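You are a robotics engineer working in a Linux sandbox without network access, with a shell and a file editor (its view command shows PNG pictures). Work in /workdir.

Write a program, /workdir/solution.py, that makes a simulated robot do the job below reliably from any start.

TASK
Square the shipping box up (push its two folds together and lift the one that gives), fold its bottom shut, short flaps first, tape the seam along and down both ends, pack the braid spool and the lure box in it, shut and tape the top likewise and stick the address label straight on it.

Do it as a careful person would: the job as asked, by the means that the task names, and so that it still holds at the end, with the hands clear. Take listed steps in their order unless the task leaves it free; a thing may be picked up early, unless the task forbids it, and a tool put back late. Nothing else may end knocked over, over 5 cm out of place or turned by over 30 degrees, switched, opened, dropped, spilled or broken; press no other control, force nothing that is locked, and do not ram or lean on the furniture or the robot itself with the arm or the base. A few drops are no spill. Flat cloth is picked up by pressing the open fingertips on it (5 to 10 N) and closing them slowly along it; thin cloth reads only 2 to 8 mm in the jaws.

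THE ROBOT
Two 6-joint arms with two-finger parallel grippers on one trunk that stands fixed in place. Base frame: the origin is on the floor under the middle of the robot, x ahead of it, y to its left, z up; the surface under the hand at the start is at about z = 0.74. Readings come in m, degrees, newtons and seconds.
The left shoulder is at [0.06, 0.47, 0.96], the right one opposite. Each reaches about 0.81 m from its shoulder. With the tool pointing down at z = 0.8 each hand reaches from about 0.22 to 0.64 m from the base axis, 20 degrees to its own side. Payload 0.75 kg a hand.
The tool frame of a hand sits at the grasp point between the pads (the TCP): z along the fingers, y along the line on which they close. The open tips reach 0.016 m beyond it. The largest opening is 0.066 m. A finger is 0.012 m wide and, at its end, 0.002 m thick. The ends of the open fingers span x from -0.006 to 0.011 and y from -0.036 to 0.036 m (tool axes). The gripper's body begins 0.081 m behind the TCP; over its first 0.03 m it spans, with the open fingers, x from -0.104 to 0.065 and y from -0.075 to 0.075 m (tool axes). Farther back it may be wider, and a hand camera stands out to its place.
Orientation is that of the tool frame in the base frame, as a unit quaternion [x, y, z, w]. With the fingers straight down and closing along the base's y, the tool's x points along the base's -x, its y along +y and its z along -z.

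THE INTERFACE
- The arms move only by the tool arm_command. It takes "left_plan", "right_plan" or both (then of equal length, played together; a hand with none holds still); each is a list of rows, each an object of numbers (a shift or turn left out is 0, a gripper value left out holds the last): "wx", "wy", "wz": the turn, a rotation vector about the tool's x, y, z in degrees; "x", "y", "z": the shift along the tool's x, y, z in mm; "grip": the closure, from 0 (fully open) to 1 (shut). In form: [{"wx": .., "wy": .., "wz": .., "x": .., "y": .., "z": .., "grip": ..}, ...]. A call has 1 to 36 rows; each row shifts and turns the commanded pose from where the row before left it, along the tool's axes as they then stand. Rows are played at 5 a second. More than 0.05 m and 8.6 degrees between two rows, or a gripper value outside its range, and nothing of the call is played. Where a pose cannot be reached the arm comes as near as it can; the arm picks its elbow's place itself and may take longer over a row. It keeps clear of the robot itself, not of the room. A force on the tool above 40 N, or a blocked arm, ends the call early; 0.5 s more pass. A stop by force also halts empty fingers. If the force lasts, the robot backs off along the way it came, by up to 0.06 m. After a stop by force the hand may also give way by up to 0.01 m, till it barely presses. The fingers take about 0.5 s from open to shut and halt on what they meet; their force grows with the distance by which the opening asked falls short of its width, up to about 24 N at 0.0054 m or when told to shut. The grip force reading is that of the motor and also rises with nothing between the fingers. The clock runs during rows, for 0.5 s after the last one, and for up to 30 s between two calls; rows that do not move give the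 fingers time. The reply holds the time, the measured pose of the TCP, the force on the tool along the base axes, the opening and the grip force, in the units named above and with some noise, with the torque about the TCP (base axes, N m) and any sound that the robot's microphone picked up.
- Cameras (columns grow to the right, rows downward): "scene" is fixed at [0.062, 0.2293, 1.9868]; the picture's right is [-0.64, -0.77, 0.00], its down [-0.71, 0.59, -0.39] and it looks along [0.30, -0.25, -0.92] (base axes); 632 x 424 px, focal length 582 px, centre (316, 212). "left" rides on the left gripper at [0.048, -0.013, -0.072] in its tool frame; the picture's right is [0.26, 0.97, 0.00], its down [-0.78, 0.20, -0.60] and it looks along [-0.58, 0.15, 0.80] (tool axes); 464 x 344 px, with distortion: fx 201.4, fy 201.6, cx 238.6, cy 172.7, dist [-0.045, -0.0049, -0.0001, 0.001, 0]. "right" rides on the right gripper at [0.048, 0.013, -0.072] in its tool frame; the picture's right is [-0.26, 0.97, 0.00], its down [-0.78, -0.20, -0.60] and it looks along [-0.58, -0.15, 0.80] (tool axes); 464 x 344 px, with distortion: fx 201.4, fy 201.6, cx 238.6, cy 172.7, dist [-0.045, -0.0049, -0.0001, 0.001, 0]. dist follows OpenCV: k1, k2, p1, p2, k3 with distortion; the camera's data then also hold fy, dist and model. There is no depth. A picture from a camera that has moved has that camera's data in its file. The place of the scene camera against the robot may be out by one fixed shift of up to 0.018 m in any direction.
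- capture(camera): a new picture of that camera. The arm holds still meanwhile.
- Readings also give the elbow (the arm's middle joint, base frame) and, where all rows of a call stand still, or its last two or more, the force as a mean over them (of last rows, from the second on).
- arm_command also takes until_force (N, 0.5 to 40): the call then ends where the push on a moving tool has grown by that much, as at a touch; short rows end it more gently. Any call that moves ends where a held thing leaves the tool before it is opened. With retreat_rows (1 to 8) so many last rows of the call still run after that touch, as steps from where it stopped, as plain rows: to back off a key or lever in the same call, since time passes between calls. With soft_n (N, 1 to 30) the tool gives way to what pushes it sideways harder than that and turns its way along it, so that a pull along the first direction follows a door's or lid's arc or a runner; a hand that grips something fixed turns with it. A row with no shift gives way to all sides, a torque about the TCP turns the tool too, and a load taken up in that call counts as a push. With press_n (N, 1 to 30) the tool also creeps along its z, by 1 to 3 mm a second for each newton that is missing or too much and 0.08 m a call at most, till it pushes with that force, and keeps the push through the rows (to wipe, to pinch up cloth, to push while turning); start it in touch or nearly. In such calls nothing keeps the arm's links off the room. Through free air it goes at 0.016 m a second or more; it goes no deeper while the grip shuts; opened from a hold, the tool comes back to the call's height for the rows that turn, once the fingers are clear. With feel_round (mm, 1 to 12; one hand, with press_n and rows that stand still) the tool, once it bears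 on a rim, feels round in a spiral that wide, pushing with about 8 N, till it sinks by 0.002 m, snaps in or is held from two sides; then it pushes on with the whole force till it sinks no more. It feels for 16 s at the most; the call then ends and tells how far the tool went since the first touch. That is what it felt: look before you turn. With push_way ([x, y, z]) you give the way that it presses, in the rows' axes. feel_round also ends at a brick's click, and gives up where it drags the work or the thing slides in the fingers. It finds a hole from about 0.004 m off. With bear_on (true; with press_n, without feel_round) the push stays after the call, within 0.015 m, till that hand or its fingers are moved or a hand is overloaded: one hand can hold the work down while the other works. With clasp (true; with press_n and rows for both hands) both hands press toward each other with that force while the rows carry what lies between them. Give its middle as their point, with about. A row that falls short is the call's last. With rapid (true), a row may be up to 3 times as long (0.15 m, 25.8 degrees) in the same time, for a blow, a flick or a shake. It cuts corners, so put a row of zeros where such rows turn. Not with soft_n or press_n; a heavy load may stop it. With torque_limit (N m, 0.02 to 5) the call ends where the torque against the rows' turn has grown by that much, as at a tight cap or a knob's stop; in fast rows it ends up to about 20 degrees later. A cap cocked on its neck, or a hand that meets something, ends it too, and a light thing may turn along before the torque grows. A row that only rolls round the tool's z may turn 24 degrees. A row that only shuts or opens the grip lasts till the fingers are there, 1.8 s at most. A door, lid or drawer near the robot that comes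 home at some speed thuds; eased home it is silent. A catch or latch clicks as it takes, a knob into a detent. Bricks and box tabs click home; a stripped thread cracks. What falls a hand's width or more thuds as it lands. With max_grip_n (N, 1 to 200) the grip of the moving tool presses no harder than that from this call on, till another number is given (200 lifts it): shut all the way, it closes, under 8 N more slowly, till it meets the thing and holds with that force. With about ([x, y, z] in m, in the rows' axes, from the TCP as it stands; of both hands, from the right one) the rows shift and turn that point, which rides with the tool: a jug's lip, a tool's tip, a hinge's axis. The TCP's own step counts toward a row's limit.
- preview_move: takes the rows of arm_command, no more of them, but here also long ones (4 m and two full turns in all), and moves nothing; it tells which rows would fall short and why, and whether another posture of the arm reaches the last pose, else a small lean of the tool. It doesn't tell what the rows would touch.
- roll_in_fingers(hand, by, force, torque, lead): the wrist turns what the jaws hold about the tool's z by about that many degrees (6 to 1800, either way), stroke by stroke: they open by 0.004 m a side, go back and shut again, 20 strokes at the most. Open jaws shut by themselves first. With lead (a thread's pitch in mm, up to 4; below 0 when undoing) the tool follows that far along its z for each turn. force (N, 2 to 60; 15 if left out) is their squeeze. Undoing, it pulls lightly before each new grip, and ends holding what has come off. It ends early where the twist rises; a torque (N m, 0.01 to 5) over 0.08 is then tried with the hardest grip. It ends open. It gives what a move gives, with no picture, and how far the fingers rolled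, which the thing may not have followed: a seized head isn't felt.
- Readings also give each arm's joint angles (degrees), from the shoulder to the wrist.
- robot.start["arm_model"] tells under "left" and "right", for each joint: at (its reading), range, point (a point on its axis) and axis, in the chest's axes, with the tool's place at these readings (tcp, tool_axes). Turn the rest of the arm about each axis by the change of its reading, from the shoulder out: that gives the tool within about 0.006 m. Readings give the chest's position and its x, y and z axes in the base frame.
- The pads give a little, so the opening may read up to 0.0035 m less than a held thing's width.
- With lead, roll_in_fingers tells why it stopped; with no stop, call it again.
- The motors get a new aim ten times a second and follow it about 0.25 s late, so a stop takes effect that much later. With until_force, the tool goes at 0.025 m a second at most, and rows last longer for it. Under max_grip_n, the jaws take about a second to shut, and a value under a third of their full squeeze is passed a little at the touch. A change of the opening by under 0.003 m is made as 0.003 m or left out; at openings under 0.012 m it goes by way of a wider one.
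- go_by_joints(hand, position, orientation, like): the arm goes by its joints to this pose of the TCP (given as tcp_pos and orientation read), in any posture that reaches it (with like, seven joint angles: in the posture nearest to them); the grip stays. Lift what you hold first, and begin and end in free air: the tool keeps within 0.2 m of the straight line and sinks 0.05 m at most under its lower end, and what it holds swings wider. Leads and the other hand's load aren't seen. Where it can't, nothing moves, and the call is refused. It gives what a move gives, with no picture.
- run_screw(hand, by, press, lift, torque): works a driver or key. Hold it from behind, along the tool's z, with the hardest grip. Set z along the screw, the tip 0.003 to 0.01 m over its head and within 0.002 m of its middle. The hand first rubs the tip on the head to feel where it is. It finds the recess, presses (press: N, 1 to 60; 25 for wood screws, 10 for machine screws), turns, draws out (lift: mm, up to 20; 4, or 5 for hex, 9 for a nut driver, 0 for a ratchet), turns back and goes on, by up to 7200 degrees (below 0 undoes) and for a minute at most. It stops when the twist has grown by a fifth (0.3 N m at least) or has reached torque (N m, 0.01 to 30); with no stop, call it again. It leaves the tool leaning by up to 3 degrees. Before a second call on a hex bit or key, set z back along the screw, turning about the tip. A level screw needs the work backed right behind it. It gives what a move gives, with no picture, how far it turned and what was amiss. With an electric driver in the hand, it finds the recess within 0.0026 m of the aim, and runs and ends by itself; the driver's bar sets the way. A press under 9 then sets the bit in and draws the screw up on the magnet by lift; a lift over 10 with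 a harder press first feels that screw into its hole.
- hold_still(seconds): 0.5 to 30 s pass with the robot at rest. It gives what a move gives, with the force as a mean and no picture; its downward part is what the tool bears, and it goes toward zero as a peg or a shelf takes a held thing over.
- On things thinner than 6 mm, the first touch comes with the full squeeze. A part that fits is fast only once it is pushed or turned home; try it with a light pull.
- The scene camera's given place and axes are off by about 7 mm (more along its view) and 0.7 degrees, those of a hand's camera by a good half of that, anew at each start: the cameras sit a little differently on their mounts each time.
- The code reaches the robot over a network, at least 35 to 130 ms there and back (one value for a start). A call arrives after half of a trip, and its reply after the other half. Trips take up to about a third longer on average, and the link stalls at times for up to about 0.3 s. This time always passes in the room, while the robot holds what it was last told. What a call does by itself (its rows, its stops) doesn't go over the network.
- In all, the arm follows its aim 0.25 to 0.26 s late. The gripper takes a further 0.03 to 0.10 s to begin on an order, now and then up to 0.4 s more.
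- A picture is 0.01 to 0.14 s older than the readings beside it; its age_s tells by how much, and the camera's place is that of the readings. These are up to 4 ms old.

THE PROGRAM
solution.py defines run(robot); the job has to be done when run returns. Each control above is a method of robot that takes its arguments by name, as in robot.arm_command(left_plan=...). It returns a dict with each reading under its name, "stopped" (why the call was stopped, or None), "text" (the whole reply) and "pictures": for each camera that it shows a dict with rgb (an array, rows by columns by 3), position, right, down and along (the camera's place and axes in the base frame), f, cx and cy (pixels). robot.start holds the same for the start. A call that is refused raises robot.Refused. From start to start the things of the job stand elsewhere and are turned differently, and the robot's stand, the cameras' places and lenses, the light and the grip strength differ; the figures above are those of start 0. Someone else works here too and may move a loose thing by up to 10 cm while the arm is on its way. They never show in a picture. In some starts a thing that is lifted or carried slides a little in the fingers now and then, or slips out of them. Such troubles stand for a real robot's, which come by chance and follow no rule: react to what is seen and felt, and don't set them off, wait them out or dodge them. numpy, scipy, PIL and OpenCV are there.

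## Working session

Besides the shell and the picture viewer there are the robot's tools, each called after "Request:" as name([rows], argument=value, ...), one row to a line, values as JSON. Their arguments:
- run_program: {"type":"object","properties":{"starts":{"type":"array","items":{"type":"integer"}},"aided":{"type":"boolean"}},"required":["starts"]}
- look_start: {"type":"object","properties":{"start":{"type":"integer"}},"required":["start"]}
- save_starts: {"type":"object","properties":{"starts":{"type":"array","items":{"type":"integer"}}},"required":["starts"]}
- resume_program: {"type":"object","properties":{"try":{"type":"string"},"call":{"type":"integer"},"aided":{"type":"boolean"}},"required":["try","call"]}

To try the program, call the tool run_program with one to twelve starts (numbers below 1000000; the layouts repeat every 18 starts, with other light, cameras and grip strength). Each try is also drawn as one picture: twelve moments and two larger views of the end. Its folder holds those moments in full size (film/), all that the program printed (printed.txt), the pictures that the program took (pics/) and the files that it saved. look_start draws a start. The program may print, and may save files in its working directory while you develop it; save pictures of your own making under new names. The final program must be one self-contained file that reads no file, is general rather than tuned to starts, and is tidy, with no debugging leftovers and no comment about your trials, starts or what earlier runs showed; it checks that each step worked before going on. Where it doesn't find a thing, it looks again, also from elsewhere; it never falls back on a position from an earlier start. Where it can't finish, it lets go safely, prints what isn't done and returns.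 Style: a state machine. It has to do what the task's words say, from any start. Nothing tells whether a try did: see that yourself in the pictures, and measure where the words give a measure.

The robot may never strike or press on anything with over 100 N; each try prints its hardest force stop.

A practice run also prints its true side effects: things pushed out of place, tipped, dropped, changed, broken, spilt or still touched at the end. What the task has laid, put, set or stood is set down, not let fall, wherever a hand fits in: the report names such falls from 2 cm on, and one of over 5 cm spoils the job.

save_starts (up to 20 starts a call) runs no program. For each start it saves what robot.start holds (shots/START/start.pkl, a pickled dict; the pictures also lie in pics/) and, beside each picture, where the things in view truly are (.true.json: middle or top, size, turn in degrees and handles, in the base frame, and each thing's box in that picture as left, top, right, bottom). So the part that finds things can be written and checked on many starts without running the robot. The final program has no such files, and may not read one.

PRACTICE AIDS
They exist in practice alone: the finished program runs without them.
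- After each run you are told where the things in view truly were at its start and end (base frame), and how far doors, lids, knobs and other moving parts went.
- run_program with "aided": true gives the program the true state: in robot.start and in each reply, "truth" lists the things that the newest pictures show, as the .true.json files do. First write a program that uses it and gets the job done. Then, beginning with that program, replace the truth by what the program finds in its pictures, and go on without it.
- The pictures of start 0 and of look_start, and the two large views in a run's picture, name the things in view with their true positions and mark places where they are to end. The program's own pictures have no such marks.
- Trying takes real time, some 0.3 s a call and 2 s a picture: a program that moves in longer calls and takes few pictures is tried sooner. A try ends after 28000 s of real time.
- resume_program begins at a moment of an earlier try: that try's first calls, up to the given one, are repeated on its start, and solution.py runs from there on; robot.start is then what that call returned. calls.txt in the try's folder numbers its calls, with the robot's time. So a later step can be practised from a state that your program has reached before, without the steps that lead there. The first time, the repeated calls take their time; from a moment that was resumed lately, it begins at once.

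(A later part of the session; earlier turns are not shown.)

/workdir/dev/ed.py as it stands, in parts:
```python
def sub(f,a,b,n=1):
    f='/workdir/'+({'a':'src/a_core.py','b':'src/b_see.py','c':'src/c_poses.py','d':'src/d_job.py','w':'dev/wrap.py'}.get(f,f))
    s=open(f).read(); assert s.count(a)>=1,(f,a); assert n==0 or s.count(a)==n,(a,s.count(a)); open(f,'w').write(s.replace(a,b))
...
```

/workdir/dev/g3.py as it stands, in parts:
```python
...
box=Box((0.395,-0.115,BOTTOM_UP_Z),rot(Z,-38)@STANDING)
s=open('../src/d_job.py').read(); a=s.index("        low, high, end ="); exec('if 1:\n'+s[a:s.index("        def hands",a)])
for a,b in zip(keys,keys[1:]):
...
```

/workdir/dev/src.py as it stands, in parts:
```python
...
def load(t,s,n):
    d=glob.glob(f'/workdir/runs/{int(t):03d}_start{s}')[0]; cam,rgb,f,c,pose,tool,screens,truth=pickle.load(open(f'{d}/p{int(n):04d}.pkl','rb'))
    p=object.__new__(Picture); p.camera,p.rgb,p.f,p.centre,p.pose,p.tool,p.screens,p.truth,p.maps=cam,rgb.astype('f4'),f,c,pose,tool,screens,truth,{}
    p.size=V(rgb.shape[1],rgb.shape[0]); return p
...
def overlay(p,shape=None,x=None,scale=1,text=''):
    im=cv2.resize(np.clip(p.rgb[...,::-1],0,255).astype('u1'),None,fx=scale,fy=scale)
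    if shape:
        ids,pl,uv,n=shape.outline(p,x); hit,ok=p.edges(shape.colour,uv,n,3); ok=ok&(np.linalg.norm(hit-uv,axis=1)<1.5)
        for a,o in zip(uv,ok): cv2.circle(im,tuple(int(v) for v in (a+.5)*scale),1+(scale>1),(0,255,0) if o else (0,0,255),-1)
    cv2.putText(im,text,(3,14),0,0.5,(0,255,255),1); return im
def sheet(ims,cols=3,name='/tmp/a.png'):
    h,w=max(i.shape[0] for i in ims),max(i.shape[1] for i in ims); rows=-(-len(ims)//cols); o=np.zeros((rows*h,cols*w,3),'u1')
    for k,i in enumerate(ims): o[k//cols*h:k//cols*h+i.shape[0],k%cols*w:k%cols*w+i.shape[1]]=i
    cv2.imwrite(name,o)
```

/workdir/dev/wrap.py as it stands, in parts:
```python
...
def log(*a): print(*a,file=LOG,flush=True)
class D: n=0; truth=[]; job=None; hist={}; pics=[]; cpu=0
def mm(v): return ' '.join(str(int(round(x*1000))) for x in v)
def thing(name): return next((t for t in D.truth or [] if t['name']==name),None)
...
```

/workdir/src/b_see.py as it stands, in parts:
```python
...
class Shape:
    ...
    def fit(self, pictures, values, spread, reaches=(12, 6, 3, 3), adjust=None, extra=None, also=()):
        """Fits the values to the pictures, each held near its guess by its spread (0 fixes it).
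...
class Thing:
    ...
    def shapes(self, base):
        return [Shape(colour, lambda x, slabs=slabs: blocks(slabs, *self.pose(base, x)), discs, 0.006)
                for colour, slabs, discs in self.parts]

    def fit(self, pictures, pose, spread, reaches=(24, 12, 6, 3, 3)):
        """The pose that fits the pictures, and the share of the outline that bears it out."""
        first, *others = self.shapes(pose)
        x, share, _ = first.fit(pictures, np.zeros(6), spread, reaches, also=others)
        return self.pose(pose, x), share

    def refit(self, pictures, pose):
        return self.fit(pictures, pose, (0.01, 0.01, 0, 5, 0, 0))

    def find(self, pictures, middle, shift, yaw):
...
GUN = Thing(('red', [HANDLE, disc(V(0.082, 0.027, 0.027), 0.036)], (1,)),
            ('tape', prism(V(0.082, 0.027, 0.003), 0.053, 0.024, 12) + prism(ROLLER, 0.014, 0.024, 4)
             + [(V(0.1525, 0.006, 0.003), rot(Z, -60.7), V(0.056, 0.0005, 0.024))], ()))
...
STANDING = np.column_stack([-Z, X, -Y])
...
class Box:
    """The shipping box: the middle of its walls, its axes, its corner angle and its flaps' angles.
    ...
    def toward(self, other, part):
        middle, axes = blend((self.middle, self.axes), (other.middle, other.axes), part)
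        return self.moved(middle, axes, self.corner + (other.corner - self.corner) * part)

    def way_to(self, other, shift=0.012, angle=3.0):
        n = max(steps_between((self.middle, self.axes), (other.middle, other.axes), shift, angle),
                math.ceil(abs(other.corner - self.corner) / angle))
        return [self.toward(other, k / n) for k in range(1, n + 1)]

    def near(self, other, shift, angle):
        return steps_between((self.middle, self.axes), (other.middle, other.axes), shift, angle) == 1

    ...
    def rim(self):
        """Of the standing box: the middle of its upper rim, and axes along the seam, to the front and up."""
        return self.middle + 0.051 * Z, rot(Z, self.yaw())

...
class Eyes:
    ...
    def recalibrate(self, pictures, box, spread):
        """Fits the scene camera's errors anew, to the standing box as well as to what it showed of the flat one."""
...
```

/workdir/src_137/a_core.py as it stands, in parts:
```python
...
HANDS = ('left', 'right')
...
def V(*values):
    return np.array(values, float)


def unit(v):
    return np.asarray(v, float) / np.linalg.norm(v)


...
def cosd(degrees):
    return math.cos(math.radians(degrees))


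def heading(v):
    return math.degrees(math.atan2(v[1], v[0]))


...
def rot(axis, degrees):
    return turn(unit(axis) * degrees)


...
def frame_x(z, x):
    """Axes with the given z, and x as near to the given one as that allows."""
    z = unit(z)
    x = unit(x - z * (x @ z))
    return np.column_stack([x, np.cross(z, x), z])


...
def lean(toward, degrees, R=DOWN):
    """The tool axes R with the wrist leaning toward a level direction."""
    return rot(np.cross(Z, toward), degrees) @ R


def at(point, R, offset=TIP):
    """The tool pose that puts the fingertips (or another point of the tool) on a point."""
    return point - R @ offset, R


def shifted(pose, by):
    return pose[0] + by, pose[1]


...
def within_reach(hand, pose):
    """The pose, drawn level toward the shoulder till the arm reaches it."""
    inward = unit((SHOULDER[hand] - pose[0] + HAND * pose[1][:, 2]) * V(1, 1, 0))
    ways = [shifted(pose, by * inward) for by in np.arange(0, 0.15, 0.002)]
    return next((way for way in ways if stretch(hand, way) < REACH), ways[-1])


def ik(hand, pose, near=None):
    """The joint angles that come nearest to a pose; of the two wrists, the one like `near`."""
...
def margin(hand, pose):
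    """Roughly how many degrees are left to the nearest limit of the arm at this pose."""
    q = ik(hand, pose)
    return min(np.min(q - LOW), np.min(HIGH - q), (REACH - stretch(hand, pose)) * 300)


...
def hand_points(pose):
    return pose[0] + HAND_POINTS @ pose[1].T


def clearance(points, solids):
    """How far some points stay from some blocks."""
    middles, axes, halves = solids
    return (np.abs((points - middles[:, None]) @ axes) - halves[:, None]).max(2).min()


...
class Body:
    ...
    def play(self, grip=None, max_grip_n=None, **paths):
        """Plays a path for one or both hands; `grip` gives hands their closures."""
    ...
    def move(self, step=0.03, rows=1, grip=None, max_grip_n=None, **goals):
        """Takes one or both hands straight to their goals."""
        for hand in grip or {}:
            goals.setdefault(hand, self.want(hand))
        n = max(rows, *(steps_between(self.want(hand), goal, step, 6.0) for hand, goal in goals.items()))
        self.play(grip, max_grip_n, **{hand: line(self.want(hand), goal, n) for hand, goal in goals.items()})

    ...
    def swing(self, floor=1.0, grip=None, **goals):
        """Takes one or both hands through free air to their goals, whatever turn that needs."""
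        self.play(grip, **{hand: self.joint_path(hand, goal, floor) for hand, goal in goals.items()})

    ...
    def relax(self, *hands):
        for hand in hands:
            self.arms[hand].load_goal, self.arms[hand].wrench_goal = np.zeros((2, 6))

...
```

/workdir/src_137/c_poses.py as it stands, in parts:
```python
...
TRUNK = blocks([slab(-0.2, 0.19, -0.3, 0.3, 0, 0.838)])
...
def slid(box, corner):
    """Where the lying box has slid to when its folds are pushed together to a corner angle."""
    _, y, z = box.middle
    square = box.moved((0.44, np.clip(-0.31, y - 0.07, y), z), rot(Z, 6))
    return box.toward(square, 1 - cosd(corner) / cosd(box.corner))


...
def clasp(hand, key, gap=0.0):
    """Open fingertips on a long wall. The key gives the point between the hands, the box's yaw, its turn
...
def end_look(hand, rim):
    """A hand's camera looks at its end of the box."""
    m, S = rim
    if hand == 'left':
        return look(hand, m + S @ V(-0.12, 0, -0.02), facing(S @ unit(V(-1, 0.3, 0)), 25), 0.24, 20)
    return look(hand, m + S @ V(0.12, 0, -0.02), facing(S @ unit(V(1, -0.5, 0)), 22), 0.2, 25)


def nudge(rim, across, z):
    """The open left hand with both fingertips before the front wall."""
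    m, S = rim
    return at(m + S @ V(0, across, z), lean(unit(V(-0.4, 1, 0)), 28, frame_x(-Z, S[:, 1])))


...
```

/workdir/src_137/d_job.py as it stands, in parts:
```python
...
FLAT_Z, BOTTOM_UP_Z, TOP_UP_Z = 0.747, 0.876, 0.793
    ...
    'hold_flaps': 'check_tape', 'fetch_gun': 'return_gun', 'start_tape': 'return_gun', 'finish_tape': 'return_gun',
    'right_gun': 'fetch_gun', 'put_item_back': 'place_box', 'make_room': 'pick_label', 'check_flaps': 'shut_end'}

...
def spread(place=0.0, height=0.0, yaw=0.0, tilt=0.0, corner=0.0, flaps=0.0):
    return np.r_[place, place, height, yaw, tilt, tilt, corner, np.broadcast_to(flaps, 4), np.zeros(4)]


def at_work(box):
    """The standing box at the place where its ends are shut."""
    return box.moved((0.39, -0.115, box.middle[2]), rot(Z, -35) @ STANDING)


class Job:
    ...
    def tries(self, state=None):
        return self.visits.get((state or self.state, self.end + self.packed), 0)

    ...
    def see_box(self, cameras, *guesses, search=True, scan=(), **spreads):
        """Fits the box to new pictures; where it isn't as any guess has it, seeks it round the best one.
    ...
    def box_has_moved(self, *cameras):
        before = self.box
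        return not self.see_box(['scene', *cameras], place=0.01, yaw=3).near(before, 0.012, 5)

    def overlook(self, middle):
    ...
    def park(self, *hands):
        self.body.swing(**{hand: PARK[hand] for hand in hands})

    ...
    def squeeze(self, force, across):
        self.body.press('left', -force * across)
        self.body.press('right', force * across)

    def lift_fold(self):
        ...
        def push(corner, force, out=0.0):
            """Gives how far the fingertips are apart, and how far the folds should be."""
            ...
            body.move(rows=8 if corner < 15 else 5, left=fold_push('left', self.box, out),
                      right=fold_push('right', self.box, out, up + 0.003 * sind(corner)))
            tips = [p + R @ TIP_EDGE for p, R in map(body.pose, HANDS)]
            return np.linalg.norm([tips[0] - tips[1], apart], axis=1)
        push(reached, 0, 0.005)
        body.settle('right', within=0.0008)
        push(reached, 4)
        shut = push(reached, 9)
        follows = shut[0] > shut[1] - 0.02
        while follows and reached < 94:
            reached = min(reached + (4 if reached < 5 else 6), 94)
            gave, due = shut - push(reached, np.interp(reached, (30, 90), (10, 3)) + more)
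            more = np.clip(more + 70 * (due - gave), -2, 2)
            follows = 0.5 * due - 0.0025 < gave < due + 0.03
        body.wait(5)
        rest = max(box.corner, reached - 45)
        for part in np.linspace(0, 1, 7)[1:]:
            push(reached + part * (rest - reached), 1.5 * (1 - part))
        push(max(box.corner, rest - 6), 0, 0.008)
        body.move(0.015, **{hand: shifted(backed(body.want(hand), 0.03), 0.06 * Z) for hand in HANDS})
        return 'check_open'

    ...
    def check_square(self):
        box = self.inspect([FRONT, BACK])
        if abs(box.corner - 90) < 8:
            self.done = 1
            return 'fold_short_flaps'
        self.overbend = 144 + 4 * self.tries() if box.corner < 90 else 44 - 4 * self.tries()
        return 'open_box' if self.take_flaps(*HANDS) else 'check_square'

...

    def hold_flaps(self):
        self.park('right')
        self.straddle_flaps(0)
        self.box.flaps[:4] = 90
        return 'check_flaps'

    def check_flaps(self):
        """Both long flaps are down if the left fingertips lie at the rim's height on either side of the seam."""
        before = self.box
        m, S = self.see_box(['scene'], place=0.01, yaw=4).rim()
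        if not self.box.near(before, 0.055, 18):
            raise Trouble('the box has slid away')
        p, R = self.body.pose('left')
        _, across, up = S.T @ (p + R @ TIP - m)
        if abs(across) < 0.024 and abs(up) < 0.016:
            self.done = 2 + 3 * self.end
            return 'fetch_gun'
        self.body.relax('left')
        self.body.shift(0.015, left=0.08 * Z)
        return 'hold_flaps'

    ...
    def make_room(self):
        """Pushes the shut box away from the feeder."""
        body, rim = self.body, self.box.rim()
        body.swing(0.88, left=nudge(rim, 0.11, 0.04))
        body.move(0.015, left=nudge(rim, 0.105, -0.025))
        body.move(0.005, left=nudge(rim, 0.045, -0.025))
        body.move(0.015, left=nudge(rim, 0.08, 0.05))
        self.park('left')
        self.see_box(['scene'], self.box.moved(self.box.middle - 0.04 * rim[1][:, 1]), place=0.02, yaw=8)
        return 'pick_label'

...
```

```bash
cd /workdir/dev; cat > /tmp/g.py <<'E'
import sys; sys.path.insert(0,'/workdir/dev')
from src import *
ims=[]
for n,est in ((194,(480,-443,3)),(408,(499,-439,14)),(987,(510,-446,13))):
    p=load(137,232,n); D.truth=p.truth; t=thing('red tape gun'); print(n,t['centre'],t['handles'],t['yaw'],t.get('tilt'))
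    pose=V(est[0],est[1],769)/1000,rot(Z,est[2]); a,b=GUN.shapes(pose)
    im=overlay(p,a,np.zeros(6),1,str(n)); im2=overlay(p,b,np.zeros(6),1,str(n)); base=overlay(p,None,None,1,str(n)); ims.append(np.where(im!=base,im,im2))
sheet(ims)
E
python3 /tmp/g.py; awk '/^#/{n=substr($1,2)+0} n>=374&&n<=388' ../runs/137_start232/log.txt | grep -v ' cap ' | sed -E 's/ \[[-0-9? ]*\]//g; s/ F [-0-9]* [-0-9]* [-0-9]*//g; s/ Q .*//' | cut -c1-150; grep -B1 'thing .* 769' ../runs/137_start232/log.txt | grep -v '^--' | paste - - | awk '{print $4,$6,$7,$9}' | paste -sd'|' | cut -c1-900
```

```text
194 [0.524, -0.422, 0.769] [[0.432, -0.445, 0.769]] 3.0 0
408 [0.522, -0.416, 0.769] [[0.435, -0.454, 0.769]] 13.0 0
987 [0.533, -0.422, 0.769] [[0.446, -0.46, 0.769]] 13.0 0
#374 t717 |r 179 62 1098 e -2 5 -8 w23.5 g18 GUN 19 3 -1 psi 46 de -8
#375 t720 |r 212 43 1191 e -1 7 -3 w22.3 g16 GUN 21 3 1 psi 43 de -2
== return_gun end 0 at call 375 cpu 51
#376 t722 |l 410 -33 978 e 2 4 -3 w66.0 g0 || 388 -110 876 yaw -36 up -1.00 c88
#377 t727 |l 302 421 1052 e 2 1 2 w66.0 g0 || 388 -110 876 yaw -36 up -1.00 c88
#378 t730 |r 242 -223 1188 e -2 5 1 w22.2 g20 GUN 20 1 2 psi 43 de -3
#379 t732 |r 411 -339 1168 e 1 1 1 w22.2 g20 GUN 21 0 2 psi 42 de -3
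#380 t740 |r 400 -439 1076 e 1 9 6 w21.9 g19 GUN 18 0 4 psi 43 de -1
#381 t741 |r 399 -448 1072 e 0 0 2 w21.9 g19 GUN 18 1 4 psi 43 de -1
      fit red share 0.67
      roller 314 -199 -1 held 20 0 7 42 aside -200
#383 t743 |r 542 -428 933 e -4 -1 2 w21.9 g19 GUN 18 0 5 psi 42 de -1
#384 t744 |r 542 -427 911 e -3 -1 -1 w21.9 g19 GUN 18 0 5 psi 43 de -1
#385 t746 |r 542 -428 910 e -3 -1 -2 w22.0 g11 GUN 18 0 4 psi 42 de -1
#386 t750 |r 472 -446 768 e -2 -2 3 w22.0 g11 GUN 6 0 -1 psi 90 de -1
#387 t752 |r 472 -447 766 e -2 -3 1 w66.0 g0
#388 t754 |r 473 -446 866 e -1 -1 1 w66.0 g0
== check_gun end 0 at call 388 cpu 51
0.45 490 -441 4|0.43 490 -441 4|0.77 480 -443 3|0.59 495 -445 12|0.77 497 -445 11|0.75 495 -445 11|0.63 482 -444 13|0.48 492 -441 13|0.53 499 -439 14|0.53 497 -442 13|0.54 507 -438 14|0.74 497 -442 12|0.62 489 -446 12|0.69 491 -446 12|0.75 489 -446 12|0.67 487 -445 13|0.48 495 -441 15|0.77 487 -445 13|0.53 484 -446 13|0.72 487 -446 13|0.69 485 -446 13|0.58 494 -442 12|0.46 504 -439 13|0.80 494 -442 12|0.60 492 -451 13|0.52 503 -447 14|0.53 510 -446 13|0.38 493 -450 13|0.83 509 -447 12|0.64 508 -447 12|0.58 486 -444 13|0.47 496 -441 14|0.45 502 -438 15|0.55 498 -441 13|0.52 509 -438 14|0.42 514 -435 15|0.78 505 -437 9|0.73 503 -436 10|0.65 487 -446 12
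```

View /tmp/a.png

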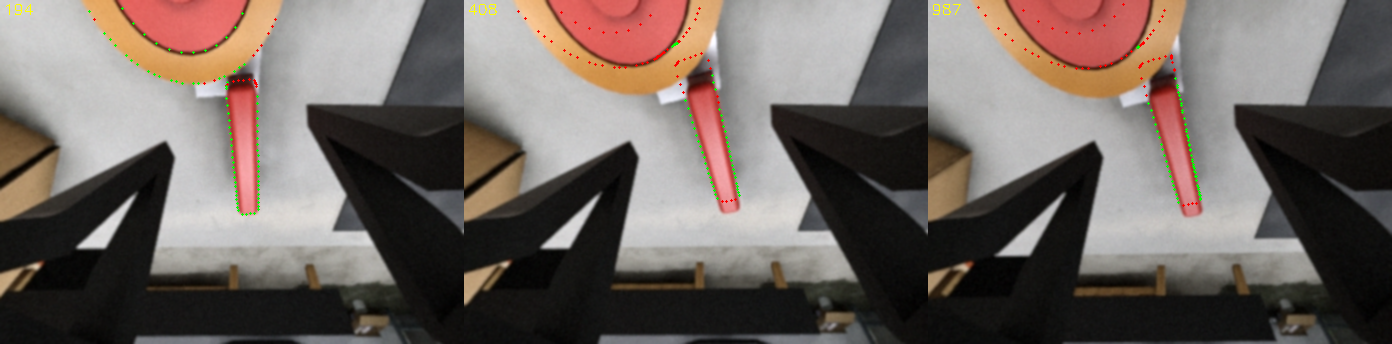

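```bash
cd /workdir; cat > /tmp/seat.py <<'E'
import glob,re,numpy as np
rows=[]
for t in (111,115,120,125,137):
  for d in sorted(glob.glob(f'/workdir/runs/{t}_start*')):
    try: L=open(d+'/log.txt').read().split('\n')
    except: continue
    cur=None; st=None
    for l in L:
        if l.startswith('=='):
            st=l.split()[1]
            if st=='start_tape': cur=dict(n=d.split('/')[-1]+':'+l.split()[6],h=[],bad=[]); rows.append(cur)
            if st in('hold_flaps','turn_over','pick_label'): cur=None
        if cur is None: continue
        if 'roller' in l and 'held' in l and st=='start_tape': cur['h'].append([int(v) for v in l.split()[5:9]])
        if 'TROUBLE' in l: cur['bad'].append('TR:'+l.split()[-1])
        if 'TAPE' in l: cur['bad'].append(','.join(l.split()[2:4]))
H=np.array([r['h'][1] for r in rows if len(r['h'])>1]); print(len(rows),np.percentile(H,[2,10,50,90,98],axis=0))
for r in rows:
    h=r['h']
    if r['bad'] or (len(h)>1 and (h[1][2]>3 or h[1][3]<34)): print(r['n'],h[:3],' '.join(r['bad'])[:70])
E
python3 /tmp/seat.py
```

```text
115 [[ 4.28 -1.   -5.   35.28]
 [ 7.   -1.   -2.   37.  ]
 [10.    0.    1.   40.  ]
 [13.    0.    5.6  43.  ]
 [14.    1.   11.   45.  ]]
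111_start42:236 [[14, 0, 12, 38], [14, 0, 11, 38], [15, -1, 12, 39]] 
111_start49:420 [[12, 0, -1, 43], [12, -1, 0, 44], [12, -1, -3, 46]] TR:return_gun -100,0 -60,0 -122,14 -122,30 -122,47
111_start50:198 [[3, -1, 5, 36], [4, -1, 2, 35], [4, 1, 4, 36]] -122,47
111_start50:289 [[6, -1, 1, 39], [7, 0, 0, 38], [7, 0, 2, 39]] -122,47
111_start50:597 [[7, -1, 2, 39], [9, 0, -1, 37], [8, 0, 2, 40]] -122,47
111_start50:687 [[8, -1, 0, 39], [7, 0, 1, 39], [9, 0, 2, 40]] -122,47
111_start52:258 [[10, 0, 5, 40], [12, 0, 4, 39], [13, -1, 5, 41]] 
111_start54:512 [[13, 0, 1, 43], [13, -1, 2, 43], [15, -2, 2, 44]] -122,14 -122,30
111_start66:292 [[8, 0, 3, 41], [7, 1, -1, 39], [10, 2, 0, 38]] -122,14 -122,30 -122,47
111_start66:386 [[10, 1, -3, 42], [10, 1, -5, 41], [12, 1, -3, 42]] -122,14 -122,30 -122,47
111_start66:478 [[9, 0, 1, 40], [10, 1, -5, 37], [11, 2, -4, 38]] -122,14 -122,30
111_start66:572 [[7, 0, 2, 39], [9, 1, -5, 37], [10, 2, -3, 38]] -122,30
111_start66:666 [[8, 0, 2, 39], [9, 1, -4, 37], [10, 1, -3, 38]] -122,30
111_start66:760 [[7, 1, -2, 43], [7, 1, -2, 41], [9, 1, -1, 42]] -122,30
111_start66:852 [[9, 1, -3, 41], [10, 1, -3, 41], [11, 2, -2, 39]] -122,30
120_start64:436 [[17, 0, 12, 40], [16, -1, 13, 41], [18, -2, 13, 42]] 
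120_start68:212 [[6, -1, 7, 37], [5, 0, 6, 36], [9, -1, 6, 36]] -100,0 -60,0 -20,0 20,0 60,0 100,0 -122,14 -122,30 -122,47 122,14 122,
120_start68:318 [[10, 0, 2, 40], [10, 0, 1, 40], [14, -2, -1, 38]] TR:return_gun TR:recover TR:recover TR:recover TR:recover TR:recover T
120_start80:503 [[14, 0, 2, 42], [14, 0, 1, 42], [16, -1, 2, 43]] -122,47
120_start80:608 [[11, 0, 7, 38], [11, 0, 7, 38], [11, 0, 8, 38]] 
125_start85:438 [[14, 0, 1, 44], [14, 0, 1, 45], [15, -1, 0, 45]] TR:return_gun -122,14 -122,30
125_start86:202 [[5, 0, 9, 38], [5, -1, 7, 37], [7, 2, 10, 38]] 
125_start90:539 [[9, -1, 8, 39], [10, -1, 7, 39], [14, -1, 9, 39]] 
125_start96:203 [[14, 0, 7, 41], [14, 0, 6, 41], [15, 0, 7, 42]] 
125_start96:440 [[5, 0, 13, 36], [8, 0, 12, 35], [6, 0, 12, 36]] 
137_start226:441 [[13, 0, 3, 45], [13, -1, 4, 45], [14, -2, 2, 45]] 
137_start228:262 [[8, 2, -1, 40], [2, 2, 11, 41], [0, 1, 12, 32]] TR:start_tape -100,0 -60,0 -20,0 20,0 60,0 100,0 -122,14 -122,30 -122,
137_start228:378 [[11, -1, 0, 41], [9, -1, -2, 40], [12, 0, 0, 41]] -122,14 -122,30 -122,47
137_start228:482 [[10, -1, -2, 40], [11, -1, -7, 38], [12, 1, -6, 40]] -122,14 -122,30 -122,47
137_start228:586 [[11, -1, -1, 40], [13, 0, -5, 39], [14, 1, -4, 39]] -122,14 -122,30
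137_start228:691 [[9, 0, 6, 37], [9, 0, 5, 36], [9, 0, 8, 37]] -122,14 -122,30
137_start228:796 [[13, -1, 3, 40], [12, 0, 0, 39], [12, 2, -2, 39]] -122,14 -122,30
137_start231:199 [[9, 0, 3, 39], [8, 0, 4, 40], [9, 0, 5, 40]] 
137_start232:203 [[10, 0, 1, 40], [10, 0, 1, 40], [17, -2, -2, 41]] 100,0 -122,14 -122,30 -122,47 122,14 122,30 122,47
137_start232:313 [[13, 0, 6, 39], [13, 0, 6, 39], [14, 1, 4, 38]] -122,14 -122,30 -122,47
137_start232:444 [[12, 0, -2, 42], [13, 0, -2, 42], [14, -3, -5, 49]] -122,14 -122,30
137_start232:554 [[10, 0, 6, 38], [11, 0, 6, 38], [11, 1, 6, 39]] 
137_start232:800 [[12, 0, 7, 39], [12, 0, 6, 39]] TR:start_tape -100,0 -60,0 20,0 60,0 100,0 -122,14 -122,30 -122,47 122
137_start232:862 [[15, 0, 2, 41], [14, 0, 2, 41], [19, -2, -2, 43]] -122,14 -122,30 -122,47
```

```bash
cd /workdir; cat > /tmp/pl.py <<'E'
import glob,re,numpy as np
rows=[]
for t in (111,115,120,125,137):
  for d in sorted(glob.glob(f'/workdir/runs/{t}_start*')):
    try: L=open(d+'/log.txt').read().split('\n')
    except: continue
    st=None; seen=set()
    for l in L:
        if l.startswith('=='): st=l.split()[1]; e=l.split()[3]
        if st=='check_flaps' and 'seen' in l:
            w=l.split(); r=(np.hypot(int(w[1])-390,int(w[2])+115),int(w[5])+35)
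            if e not in seen: rows.append(r)
            if (r[0]>20 or abs(r[1])>5) and (e,1) not in seen: print(d.split('/')[-1],e,w[1:6],e in seen); seen.add((e,1))
            seen.add(e)
print(len(rows),np.percentile(rows,[0,5,50,95,100],axis=0))
E
python3 /tmp/pl.py
```

```text
111_start42 1 ['402', '-97', '793', 'yaw', '-37'] True
111_start50 0 ['374', '-104', '876', 'yaw', '-29'] False
111_start66 0 ['379', '-95', '876', 'yaw', '-37'] False
115_start66 0 ['379', '-98', '876', 'yaw', '-35'] False
120_start60 1 ['408', '-105', '793', 'yaw', '-34'] False
120_start64 0 ['398', '-103', '876', 'yaw', '-41'] False
120_start68 0 ['327', '-195', '876', 'yaw', '-39'] False
120_start70 1 ['409', '-105', '793', 'yaw', '-36'] False
125_start89 0 ['379', '-117', '876', 'yaw', '-29'] False
137_start228 0 ['342', '-74', '876', 'yaw', '-48'] True
91 [[  3.16227766  -6.        ]
 [  4.56155281  -4.        ]
 [ 11.04536102   1.        ]
 [ 20.08665779   4.        ]
 [101.82828684   6.        ]]
```

```bash
cd /workdir; python3 - <<'E'
def sub(p,*pairs):
    s=open(p).read()
    for a,b in pairs:
        assert s.count(a)==1,(p,a,s.count(a)); s=s.replace(a,b)
    open(p,'w').write(s)
sub('src/b_see.py',("""        return self.fit(pictures, pose, (0.01, 0.01, 0, 5, 0, 0))
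""","""        \"\"\"Fits the lying thing, also from either side of its pose, lest one edge be taken for the next.\"\"\"
        fits = {by: self.fit(pictures, shifted(pose, by * pose[1][:, 0]), (0.01, 0.01, 0, 5, 0, 0))
                for by in (0, -0.012, 0.012)}
        return fits[max(fits, key=lambda by: fits[by][1] - 8 * abs(by))]
"""))
sub('src/c_poses.py',('''    """Where the lying box has slid to when its folds are pushed together to a corner angle."""
''','''    """Where the lying box has slid to at a corner angle. The left hand goes on only once the push has eased."""
'''),("box.toward(square, 1 - cosd(corner) / cosd(box.corner))","box.toward(square, np.interp(corner, (max(box.corner, 48), 94), (0, 1.05)))"))
sub('src/d_job.py',
("""        follows = shut[0] > shut[1] - 0.02
        while follows and reached < 94:
            reached = min(reached + (4 if reached < 5 else 6), 94)
            gave, due = shut - push(reached, np.interp(reached, (30, 90), (10, 3)) + more)
            more = np.clip(more + 70 * (due - gave), -2, 2)
            follows = 0.5 * due - 0.0025 < gave < due + 0.03
""","""        follows = shut[0] > shut[1] - 0.02
        with contextlib.suppress(Blocked):
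            while follows and reached < 94:
                reached = min(reached + (4 if reached < 5 else 6), 94)
                gave, due = shut - push(reached, np.interp(reached, (30, 90), (10, 3)) + more)
                more = np.clip(more + 70 * (due - gave), -2, 2)
                follows = 0.5 * due - 0.0025 < gave < due + 0.03
"""),
("""        before = self.box
        return not self.see_box(['scene', *cameras], place=0.01, yaw=3).near(before, 0.012, 5)
""","""        before, within = self.box, 0.012 + 0.008 * max(self.tries() - 3, 0)
        return not self.see_box(['scene', *cameras], place=0.01, yaw=3).near(before, within, 420 * within)
"""),
("""        if abs(box.corner - 90) < 8:
            self.done = 1
""","""        if abs(box.corner - 90) < 8:
            self.box = self.eyes.recalibrate(self.pictures, box, spread(0.015, yaw=5, corner=4, flaps=(6, 2, 6, 2)))
            self.done = 1
"""),
("""    def hold_flaps(self):
        self.park('right')
""","""    def slide_box(self):
        \"\"\"Clasps the folded box and slides it back to where the gun reaches both its ends.\"\"\"
        body, box, goal = self.body, self.box, at_work(self.box)

        def hands(one, gap=0.0, up=0.0):
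            key = np.r_[one.middle + 0.012 * Z, one.yaw(), 0, 48, 48]
            return {hand: within_reach(hand, shifted(clasp(hand, key, gap), up * Z)) for hand in HANDS}
        body.swing(box.middle[2] + 0.13, dict.fromkeys(HANDS, 0), **hands(box, 0.03, 0.08))
        body.move(**hands(box, 0.025))
        body.move(0.006, **hands(box))
        self.squeeze(4, box.toward(goal, 0.5).rim()[1][:, 1])
        path = [hands(on_way) for on_way in [box] * 4 + box.way_to(goal, 0.006, 1.5)]
        body.play(**{hand: [poses[hand] for poses in path] for hand in HANDS})
        body.relax(*HANDS)
        body.move(0.004, **hands(goal, 0.025))
        body.move(**hands(goal, 0.03, 0.08))
        self.box = goal
        return 'check_tape'

    def hold_flaps(self):
        if not self.box.near(at_work(self.box), 0.022, 6) and self.tries('slide_box') < 4:
            return 'slide_box'
        self.park('right')
"""),
("""        if abs(across) < 0.024 and abs(up) < 0.016:
""","""        if abs(across) < 0.024 and abs(up) < 0.016 and self.box.near(at_work(self.box), 0.035, 9):
"""),
("""    'right_gun': 'fetch_gun', 'put_item_back': 'place_box', 'make_room': 'pick_label', 'check_flaps': 'shut_end'}""",
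"""    'right_gun': 'fetch_gun', 'put_item_back': 'place_box', 'make_room': 'pick_label', 'check_flaps': 'shut_end',
    'slide_box': 'check_tape'}"""))
E
cat > /tmp/g.py <<'E'
import sys; sys.path.insert(0,'/workdir/dev')
from src import *
for n,est in ((194,(490,-441,4)),(408,(492,-441,13)),(987,(503,-447,14))):
    p=load(137,232,n); (q,R),s=GUN.refit([p],(V(est[0],est[1],769)/1000,rot(Z,est[2]))); print(mm(q),heading(R[:,0]),s)
for z in (BOTTOM_UP_Z,TOP_UP_Z):
  for yaw in (-60,-48,-35,-20,-10):
    o=f'{z} {yaw}: '
    for dx,dy in ((0,0),(-.07,0),(.07,0),(0,.08),(0,-.08)):
        key=np.r_[0.39+dx,-0.115+dy,z+.012,yaw,0,48,48]
        o+=f"({dx*1000:.0f},{dy*1000:.0f}) "+'/'.join(f"{margin(h,clasp(h,key)):.0f},{ik(h,clasp(h,key))[4]:.0f}" for h in HANDS)+f" T{1000*clearance(hand_points(clasp('right',key,0.025)),TRUNK):.0f}  "
    print(o)
print(hand_points(clasp('left',key))[:,2].round(3))
E
python3 /tmp/g.py; python3 dev/mk.py from=137:228:hold_flaps:0:1 stop=turn_over:0
```

```text
480 -443 769 2.8612467394152166 0.7669902912621359
483 -444 769 12.609467395373963 0.7522935779816514
493 -450 769 12.573464364344055 0.7363636363636363
0.876 -60: (0,0) -26,98/34,15 T52  (-70,0) -11,96/-1,13 T45  (70,0) -43,100/45,19 T52  (0,80) -12,103/10,8 T52  (0,-80) -42,95/25,25 T60  
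0.876 -48: (0,0) -12,91/37,28 T52  (-70,0) 4,80/26,22 T52  (70,0) -28,93/50,33 T77  (0,80) 3,88/48,19 T52  (0,-80) -28,87/31,39 T77  
0.876 -35: (0,0) 4,73/44,43 T64  (-70,0) 19,61/32,38 T61  (70,0) -12,84/55,47 T99  (0,80) 19,69/53,34 T64  (0,-80) -12,78/40,52 T98  
0.876 -20: (0,0) 21,52/57,57 T92  (-70,0) 36,43/43,53 T68  (70,0) 6,64/47,63 T162  (0,80) 36,52/52,51 T92  (0,-80) 4,58/53,65 T120  
0.876 -10: (0,0) 31,40/51,67 T138  (-70,0) 45,32/51,62 T79  (70,0) 16,49/40,73 T208  (0,80) 47,41/46,61 T138  (0,-80) 13,44/53,73 T140  
0.793 -60: (0,0) -24,93/15,33 T-20  (-70,0) -9,90/-3,38 T-20  (70,0) -41,96/34,29 T21  (0,80) -10,97/0,25 T-27  (0,-80) -40,90/23,40 T23  
0.793 -48: (0,0) -9,85/35,36 T-6  (-70,0) 6,72/24,39 T-6  (70,0) -26,88/47,35 T42  (0,80) 5,80/38,28 T-6  (0,-80) -25,82/29,43 T59  
0.793 -35: (0,0) 7,65/43,42 T36  (-70,0) 22,54/30,42 T25  (70,0) -10,79/43,44 T95  (0,80) 21,62/45,35 T25  (0,-80) -10,72/38,48 T73  
0.793 -20: (0,0) 24,45/43,52 T92  (-70,0) 32,36/41,48 T44  (70,0) 8,56/36,57 T162  (0,80) 32,45/40,47 T92  (0,-80) 7,50/45,58 T112  
0.793 -10: (0,0) 30,33/39,60 T138  (-70,0) 37,25/46,55 T70  (70,0) 19,42/31,66 T208  (0,80) 38,34/35,56 T138  (0,-80) 16,36/41,65 T140  
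[0.812 0.831 0.842 0.854 0.881 0.916 0.949 0.831 0.863 0.969 0.827 0.85  0.866 0.882 0.913 0.926 0.959 0.841 0.874 0.985]
137_start228 356
```

```bash
cd /workdir; python3 - <<'E'
p='src/d_job.py'; s=open(p).read()
s=s.replace("key = np.r_[one.middle + 0.012 * Z, one.yaw(), 0, 48, 48]","key = np.r_[one.middle + one.rim()[1] @ V(-0.06, 0, 0.02), one.yaw(), 0, 46, 60]")
open(p,'w').write(s)
E
sed -i 's/key=np.r_.*/key=np.r_[V(0.39+dx,-0.115+dy,z)+rot(Z,yaw)@V(-.06,0,.02),yaw,0,46,60]/; /^for n,est/,+1d; /^print(hand/d' /tmp/g.py; python3 /tmp/g.py;  python3 dev/mk.py from=137:228:hold_flaps:0:1 stop=turn_over:0
```

```text
0.876 -60: (0,0) -11,101/16,14 T76  (-70,0) 5,89/5,6 T40  (70,0) -27,103/22,22 T89  (0,80) 3,98/4,13 T76  (0,-80) -26,97/35,22 T76  
0.876 -48: (0,0) 5,83/38,28 T76  (-70,0) 21,72/32,19 T40  (70,0) -11,95/38,35 T89  (0,80) 19,81/22,23 T76  (0,-80) -10,88/36,36 T76  
0.876 -35: (0,0) 22,64/49,42 T76  (-70,0) 37,56/38,35 T40  (70,0) 5,76/49,48 T102  (0,80) 36,65/39,37 T76  (0,-80) 5,68/41,50 T76  
0.876 -20: (0,0) 38,46/56,57 T76  (-70,0) 50,38/44,51 T63  (70,0) 22,54/52,63 T123  (0,80) 51,48/51,53 T76  (0,-80) 20,47/50,64 T76  
0.876 -10: (0,0) 45,33/58,66 T90  (-70,0) 53,26/49,60 T76  (70,0) 31,42/48,73 T157  (0,80) 56,36/51,63 T90  (0,-80) 27,35/54,72 T90  
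0.793 -60: (0,0) -8,96/43,16 T6  (-70,0) 8,82/9,15 T-7  (70,0) -25,98/50,18 T27  (0,80) 6,90/47,8 T6  (0,-80) -24,92/31,23 T20  
0.793 -48: (0,0) 8,76/42,25 T6  (-70,0) 24,65/33,22 T-7  (70,0) -9,90/49,29 T31  (0,80) 22,73/48,19 T6  (0,-80) -8,83/32,32 T35  
0.793 -35: (0,0) 25,58/46,36 T31  (-70,0) 33,49/34,31 T-7  (70,0) 8,68/47,41 T67  (0,80) 33,58/48,31 T31  (0,-80) 8,61/37,42 T47  
0.793 -20: (0,0) 34,39/50,49 T53  (-70,0) 40,32/40,43 T4  (70,0) 25,47/42,55 T123  (0,80) 41,42/44,45 T53  (0,-80) 23,40/47,53 T65  
0.793 -10: (0,0) 37,28/46,57 T87  (-70,0) 43,21/46,50 T20  (70,0) 30,35/38,64 T157  (0,80) 45,31/41,54 T87  (0,-80) 28,28/49,61 T87  
137_start228 356
```

Request:
resume_program(try="137_start228", call=356, aided=true)

```text
start 228: the program ran to its end; ended at 932 s after 93 calls; force stops 0; side effects: none; picture: runs/138_start228/film.png
truly, at the start (base frame, m): shipping box middle [0.401, -0.121, 0.742], turned -77.0 degrees; braid spool middle [0.388, 0.063, 0.76], turned -5.0 degrees; shipping box inside top [0.357, -0.131, 0.828], turned -77.0 degrees; lure box middle [0.528, 0.182, 0.757], turned -97.0 degrees; address label middle [0.654, 0.146, 0.815], turned -72.0 degrees; shipping box back wall middle [0.44, -0.286, 0.752], turned to 178.0 degrees (shut 90.0, open 0.0); shipping box back bottom flap middle [0.349, -0.308, 0.752], turned to 0.0 degrees (shut 90.0, open 0.0); shipping box back top flap middle [0.531, -0.265, 0.752], turned to 0.0 degrees (shut 90.0, open 0.0); shipping box front bottom flap middle [0.309, -0.143, 0.742], turned to 0.0 degrees (shut 90.0, open 0.0); shipping box left wall middle [0.392, -0.087, 0.749], turned to 2.0 degrees (shut 90.0, open 0.0); shipping box left bottom flap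 middle [0.305, -0.108, 0.749], turned to 0.0 degrees (shut 90.0, open 0.0); shipping box front top flap middle [0.492, -0.099, 0.742], turned to 0.0 degrees (shut 90.0, open 0.0); shipping box left top flap middle [0.48, -0.066, 0.749], turned to 0.0 degrees (shut 90.0, open 0.0); red tape gun middle [0.611, -0.518, 0.769], turned 11.0 degrees; leaflet middle [0.79, -0.16, 0.873], turned -99.0 degrees; label feeder middle [0.678, 0.154, 0.777], turned -72.0 degrees
truly, at the end (base frame, m): shipping box middle [0.406, -0.018, 0.876], turned 131.0 degrees; braid spool middle [0.388, 0.063, 0.76], turned -5.0 degrees; shipping box inside top [0.34, -0.075, 0.921], turned 131.0 degrees; lure box middle [0.528, 0.182, 0.757], turned -97.0 degrees; address label middle [0.654, 0.146, 0.815], turned -72.0 degrees; black crank grip middle [0.53, 0.485, 0.766], turned -90.0 degrees; flanged drag sleeve middle [0.53, 0.57, 0.759], turned -90.0 degrees; shipping box left wall middle [0.419, -0.167, 0.876], turned to 89.7 degrees (shut 90.0, open 0.0); shipping box left bottom flap middle [0.391, -0.134, 0.925], turned to 87.7 degrees (shut 90.0, open 0.0); gold cap nut middle [0.6, 0.5, 0.757], turned -90.0 degrees; shipping box back bottom flap middle [0.3, -0.108, 0.953], turned to 53.4 degrees (shut 90.0, open 0.0); shipping box back wall middle [0.274, -0.131, 0.876], turned to 90.3 degrees (shut 90.0, open 0.0); black drag washer middle [0.6, 0.57, 0.759], turned -90.0 degrees; shipping box right wall middle [0.26, 0.018, 0.876], turned to 89.7 degrees (shut 90.0, open 0.0)
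truly, parts that move: shipping box back wall turns from 90 (shut) to 0 (open) degrees: 178 at the start, 45 to 178 on the way, 90.3 at the end; shipping box back bottom flap turns from 90 (shut) to 0 (open) degrees: 0 at the start, -12.3 to 90.3 on the way, 53.4 at the end; shipping box back top flap turns from 90 (shut) to 0 (open) degrees: 0 at the start, -1.9 to 3 on the way, 1.5 at the end; shipping box front bottom flap turns from 90 (shut) to 0 (open) degrees: 0 at the start, -11 to 90.3 on the way, 53.4 at the end; shipping box left wall turns from 90 (shut) to 0 (open) degrees: 2 at the start, 2 to 135 on the way, 89.7 at the end; shipping box left bottom flap turns from 90 (shut) to 0 (open) degrees: 0 at the start, 0 to 144 on the way, 87.7 at the end; shipping box front top flap turns from 90 (shut) to 0 (open) degrees: 0 at the start, -0.2 to 6.7 on the way, 0.8 at the end; shipping box left top flap turns from 90 (shut) to 0 (open) degrees: 0 at the start, -1.3 to 0 on the way, -1.1 at the end
Trouble in slide_box: a pose was out of reach
Trouble in slide_box: a pose was out of reach
Trouble in slide_box: a pose was out of reach
Trouble in slide_box: a pose was out of reach
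Not done: tape the bottom, pack the box, fold the top shut, tape the top, stick the label on
```

```bash
cd /workdir; head -12 runs/138_start228/log.txt | cut -c1-420; cat > /tmp/g.py <<'E'
import sys; sys.path.insert(0,'/workdir/dev')
from src import *
b=Box((0.34,-0.075,0.876),rot(Z,-49)@STANDING)
for one in (b,at_work(b)):
  key=np.r_[one.middle + one.rim()[1] @ V(-0.06, 0, 0.02), one.yaw(), 0, 46, 60]
  for h in HANDS:
    print(h,ik(h,end_look(h,one.rim())).round(),[ik(h,shifted(clasp(h,key,g),u*Z)).round() for g,u in ((0.03,0.08),(0.025,0),(0,0))])
E
python3 /tmp/g.py
```

```text
== hold_flaps end 0 at call 356 cpu 1
== slide_box end 0 at call 356 cpu 1
#357 t787 |l 407 58 1003 e 4 1 2 F 1 -1 3 w66.0 g0 |r 204 -120 988 e -2 -2 0 F 2 0 3 w65.8 g0 || 339 -74 876 yaw -49 up -1.00 c90 [53 88 47 88 0 -1 1 0]
#358 t788 |l 405 55 950 e 6 1 28 F 1 -0 4 w66.0 g0 |r 206 -118 951 e -3 -4 43 F 0 0 3 w65.8 g0 LIMr -4
    !! None ['right hand out of reach, approached as far as the arm can: row 2 (row 2: joint 6 at its end (1 is at the shoulder); short by 0.02 m and 2.0 degrees)']
#359 t789 |l 405 54 947 e 0 0 -3 F 3 -2 1 w66.0 g0
#360 t790 |r 207 -118 950 e 0 0 -1 F -0 -0 3 w65.8 g0 LIMr -2
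   TROUBLE in slide_box
== recover end 0 at call 360 cpu 1
#361 t792 |l 417 71 1093 e -1 0 1 F -11 7 -5 w66.0 g0 |r 204 -138 1095 e 2 0 1 F -1 1 -3 w65.8 g0 LIMl 1 LIMr 3
#362 t793 |l 417 71 1092 e 0 0 1 F -5 2 -3 w66.0 g0 LIMl 1
#363 t794 |r 205 -138 1096 e 2 -1 2 F -1 1 -3 w65.8 g0
left [-67.  -5. 103.   1.  57.  -2.] [array([-35.,  35.,  61., -45.,  87., -68.]), array([-36.,  38.,  70., -47.,  78., -59.]), array([-38.,  37.,  72., -47.,  75., -60.])]
right [ 27.  15.  79.  22.  81. -80.] [array([  60.,  -15.,  130.,   31.,   29., -176.]), array([ 59.,  -4., 137.,  63.,  17., 150.]), array([ 58.,   0., 132.,  61.,  18., 150.])]
left [-72.   9.  85.  10.  62. -23.] [array([-37.,  34.,  63., -45.,  75., -78.]), array([-38.,  38.,  72., -49.,  66., -69.]), array([-40.,  38.,  71., -49.,  64., -71.])]
right [ 21.  35.  47.  22. 100. -94.] [array([ 33., -12., 127.,  47.,  54., 141.]), array([ 34.,  -1., 134.,  60.,  43., 123.]), array([ 35.,   3., 129.,  59.,  42., 125.])]
```

```bash
cd /workdir; cat > /tmp/g.py <<'E'
import sys; sys.path.insert(0,'/workdir/dev')
from src import *
B=[Box((0.39+dx,-0.115+dy,z),rot(Z,yaw)@STANDING) for z in (BOTTOM_UP_Z,TOP_UP_Z) for yaw in (-55,-35,-15) for dx,dy in ((0,0),(-.06,0.03),(.06,0),(0,.08),(0,-.08))]
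for h,side in (('left',1),('right',-1)):
    R=[]
    for sign,ang,skew,along in itertools.product((1,-1),(15,28,40),(-40,0,40),(0,-0.03,-0.06)):
        ms=[];T=[]
        for b in B:
            m,S=b.rim(); out=side*S[:,1]
            P=[at(m+S@V(along,side*a,z),lean(rot(Z,skew)@out,ang,frame_x(-Z,sign*out))) for a,z in ((0.09,-0.03),(0.12,0.06))]
            ms.append(min(min(margin(h,p),ik(h,p)[4]-10) for p in P)); T.append(clearance(hand_points(P[0]),TRUNK))
        R.append((np.percentile(ms,15).round(),np.min(ms).round(),round(1000*min(T)),sign,ang,skew,along))
    for r in sorted(R,reverse=True)[:9]: print(h,*r)
E
python3 /tmp/g.py
```

```text
left 0.0 -16.0 31 1 28 40 -0.06
left 0.0 -16.0 31 -1 28 40 -0.06
left -1.0 -9.0 26 1 40 40 -0.06
left -1.0 -9.0 26 -1 40 40 -0.06
left -4.0 -17.0 38 1 40 40 -0.03
left -4.0 -17.0 38 -1 40 40 -0.03
left -8.0 -25.0 67 1 40 40 0
left -8.0 -25.0 67 -1 40 40 0
left -8.0 -25.0 47 1 28 40 -0.03
right 28.0 20.0 31 1 15 40 0
right 27.0 20.0 21 1 15 40 -0.03
right 25.0 19.0 10 1 15 40 -0.06
right 24.0 17.0 23 1 15 -40 0
right 24.0 15.0 12 1 15 -40 -0.03
right 23.0 14.0 -4 1 15 -40 -0.06
right 21.0 16.0 17 1 15 0 -0.03
right 21.0 15.0 24 1 15 0 0
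right 19.0 15.0 3 1 15 0 -0.06
```

```bash
cd /workdir; cat > /tmp/sub.py <<'E'
def sub(p,*pairs):
    p='/workdir/src/'+p; s=open(p).read()
    for a,b in pairs:
        assert s.count(a)==1,(p,a,s.count(a)); s=s.replace(a,b)
    open(p,'w').write(s)
E
python3 - <<'E'
exec(open('/tmp/sub.py').read())
sub('c_poses.py',('''def nudge(rim, across, z):
    """The open left hand with both fingertips before the front wall."""
    m, S = rim
    return at(m + S @ V(0, across, z), lean(unit(V(-0.4, 1, 0)), 28, frame_x(-Z, S[:, 1])))
''','''def nudge(hand, rim, out, z, along=0.0):
    """An open hand with both fingertips before its long wall, so far out from the seam."""
    m, S = rim
    side, fingers = (1, V(0.175, -0.436, -0.883)) if hand == 'left' else (-1, V(0, 0.276, -0.961))
    return at(m + S @ V(along, side * out, z), frame_x(unit(fingers), side * S[:, 1]))
'''))
sub('d_job.py',("""        def hands(one, gap=0.0, up=0.0):
            key = np.r_[one.middle + one.rim()[1] @ V(-0.06, 0, 0.02), one.yaw(), 0, 46, 60]
            return {hand: within_reach(hand, shifted(clasp(hand, key, gap), up * Z)) for hand in HANDS}
        body.swing(box.middle[2] + 0.13, dict.fromkeys(HANDS, 0), **hands(box, 0.03, 0.08))
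        body.move(**hands(box, 0.025))
        body.move(0.006, **hands(box))
""","""        def hands(one, out=0.093, z=-0.035):
            return {hand: within_reach(hand, nudge(hand, one.rim(), out, z, -0.045)) for hand in HANDS}
        body.swing(box.middle[2] + 0.13, dict.fromkeys(HANDS, 0), **hands(box, 0.12, 0.05))
        body.move(0.015, **hands(box, 0.115))
        body.move(0.006, **hands(box))
"""),("""        body.move(0.004, **hands(goal, 0.025))
        body.move(**hands(goal, 0.03, 0.08))
""","""        body.move(0.004, **hands(goal, 0.115))
        body.move(**hands(goal, 0.12, 0.05))
"""),("""        body.swing(0.88, left=nudge(rim, 0.11, 0.04))
        body.move(0.015, left=nudge(rim, 0.105, -0.025))
        body.move(0.005, left=nudge(rim, 0.045, -0.025))
        body.move(0.015, left=nudge(rim, 0.08, 0.05))
""","""        body.swing(0.88, left=nudge('left', rim, 0.11, 0.04))
        for step, out, z in ((0.015, 0.105, -0.025), (0.005, 0.045, -0.025), (0.015, 0.08, 0.05)):
            body.move(step, left=nudge('left', rim, out, z))
"""))
E
python3 dev/mk.py from=137:228:hold_flaps:0:1 stop=turn_over:0
```

```text
137_start228 356
```

Request:
resume_program(try="137_start228", call=356, aided=true)

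```text
start 228: the program ran to its end; ended at 984 s after 115 calls; force stops 0; side effects: none; picture: runs/139_start228/film.png
truly, at the start (base frame, m): shipping box middle [0.401, -0.121, 0.742], turned -77.0 degrees; braid spool middle [0.388, 0.063, 0.76], turned -5.0 degrees; shipping box inside top [0.357, -0.131, 0.828], turned -77.0 degrees; lure box middle [0.528, 0.182, 0.757], turned -97.0 degrees; address label middle [0.654, 0.146, 0.815], turned -72.0 degrees; shipping box back wall middle [0.44, -0.286, 0.752], turned to 178.0 degrees (shut 90.0, open 0.0); shipping box back bottom flap middle [0.349, -0.308, 0.752], turned to 0.0 degrees (shut 90.0, open 0.0); shipping box back top flap middle [0.531, -0.265, 0.752], turned to 0.0 degrees (shut 90.0, open 0.0); shipping box front bottom flap middle [0.309, -0.143, 0.742], turned to 0.0 degrees (shut 90.0, open 0.0); shipping box left wall middle [0.392, -0.087, 0.749], turned to 2.0 degrees (shut 90.0, open 0.0); shipping box left bottom flap middle [0.305, -0.108, 0.749], turned to 0.0 degrees (shut 90.0, open 0.0); shipping box front top flap middle [0.492, -0.099, 0.742], turned to 0.0 degrees (shut 90.0, open 0.0); shipping box left top flap middle [0.48, -0.066, 0.749], turned to 0.0 degrees (shut 90.0, open 0.0); red tape gun middle [0.611, -0.518, 0.769], turned 11.0 degrees; leaflet middle [0.79, -0.16, 0.873], turned -99.0 degrees; label feeder middle [0.678, 0.154, 0.777], turned -72.0 degrees
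truly, at the end (base frame, m): shipping box middle [0.432, -0.037, 0.876], turned 148.0 degrees; braid spool middle [0.388, 0.063, 0.76], turned -5.0 degrees; shipping box inside top [0.386, -0.11, 0.921], turned 148.0 degrees; lure box middle [0.528, 0.182, 0.757], turned -97.0 degrees; address label middle [0.654, 0.146, 0.815], turned -72.0 degrees; shipping box left bottom flap middle [0.45, -0.15, 0.923], turned to 90.0 degrees (shut 90.0, open 0.0); shipping box left wall middle [0.486, -0.174, 0.876], turned to 88.0 degrees (shut 90.0, open 0.0); shipping box right bottom flap middle [0.316, -0.068, 0.923], turned to 90.0 degrees (shut 90.0, open 0.0); shipping box back bottom flap middle [0.357, -0.144, 0.927], turned to 90.2 degrees (shut 90.0, open 0.0); shipping box right wall middle [0.28, -0.043, 0.876], turned to 88.0 degrees (shut 90.0, open 0.0); shipping box front bottom flap middle [0.409, -0.073, 0.927], turned to 90.3 degrees (shut 90.0, open 0.0); shipping box back wall middle [0.334, -0.18, 0.876], turned to 92.0 degrees (shut 90.0, open 0.0); shipping box left top flap middle [0.487, -0.174, 0.787], turned to -1.1 degrees (shut 90.0, open 0.0); shipping box right top flap middle [0.281, -0.043, 0.787], turned to 0.4 degrees (shut 90.0, open 0.0); shipping box back top flap middle [0.335, -0.18, 0.783], turned to 1.2 degrees (shut 90.0, open 0.0); shipping box front top flap middle [0.432, -0.037, 0.783], turned to 0.0 degrees (shut 90.0, open 0.0)
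truly, parts that move: shipping box back wall turns from 90 (shut) to 0 (open) degrees: 178 at the start, 89.5 to 178 on the way, 92 at the end; shipping box back bottom flap turns from 90 (shut) to 0 (open) degrees: 0 at the start, 0 to 90.3 on the way, 90.2 at the end; shipping box back top flap turns from 90 (shut) to 0 (open) degrees: 0 at the start, -0.4 to 1.2 on the way, 1.2 at the end; shipping box front bottom flap turns from 90 (shut) to 0 (open) degrees: 0 at the start, 0 to 90.3 on the way, 90.3 at the end; shipping box left wall turns from 90 (shut) to 0 (open) degrees: 2 at the start, 2 to 90.5 on the way, 88 at the end; shipping box left bottom flap turns from 90 (shut) to 0 (open) degrees: 0 at the start, 0 to 90 on the way, 90 at the end; shipping box front top flap turns from 90 (shut) to 0 (open) degrees: 0 at the start, -1.6 to 1.6 on the way, 0 at the end; shipping box left top flap turns from 90 (shut) to 0 (open) degrees: 0 at the start, -1.1 to 0 on the way, -1.1 at the end
Not done: pack the box, fold the top shut, tape the top, stick the label on
```

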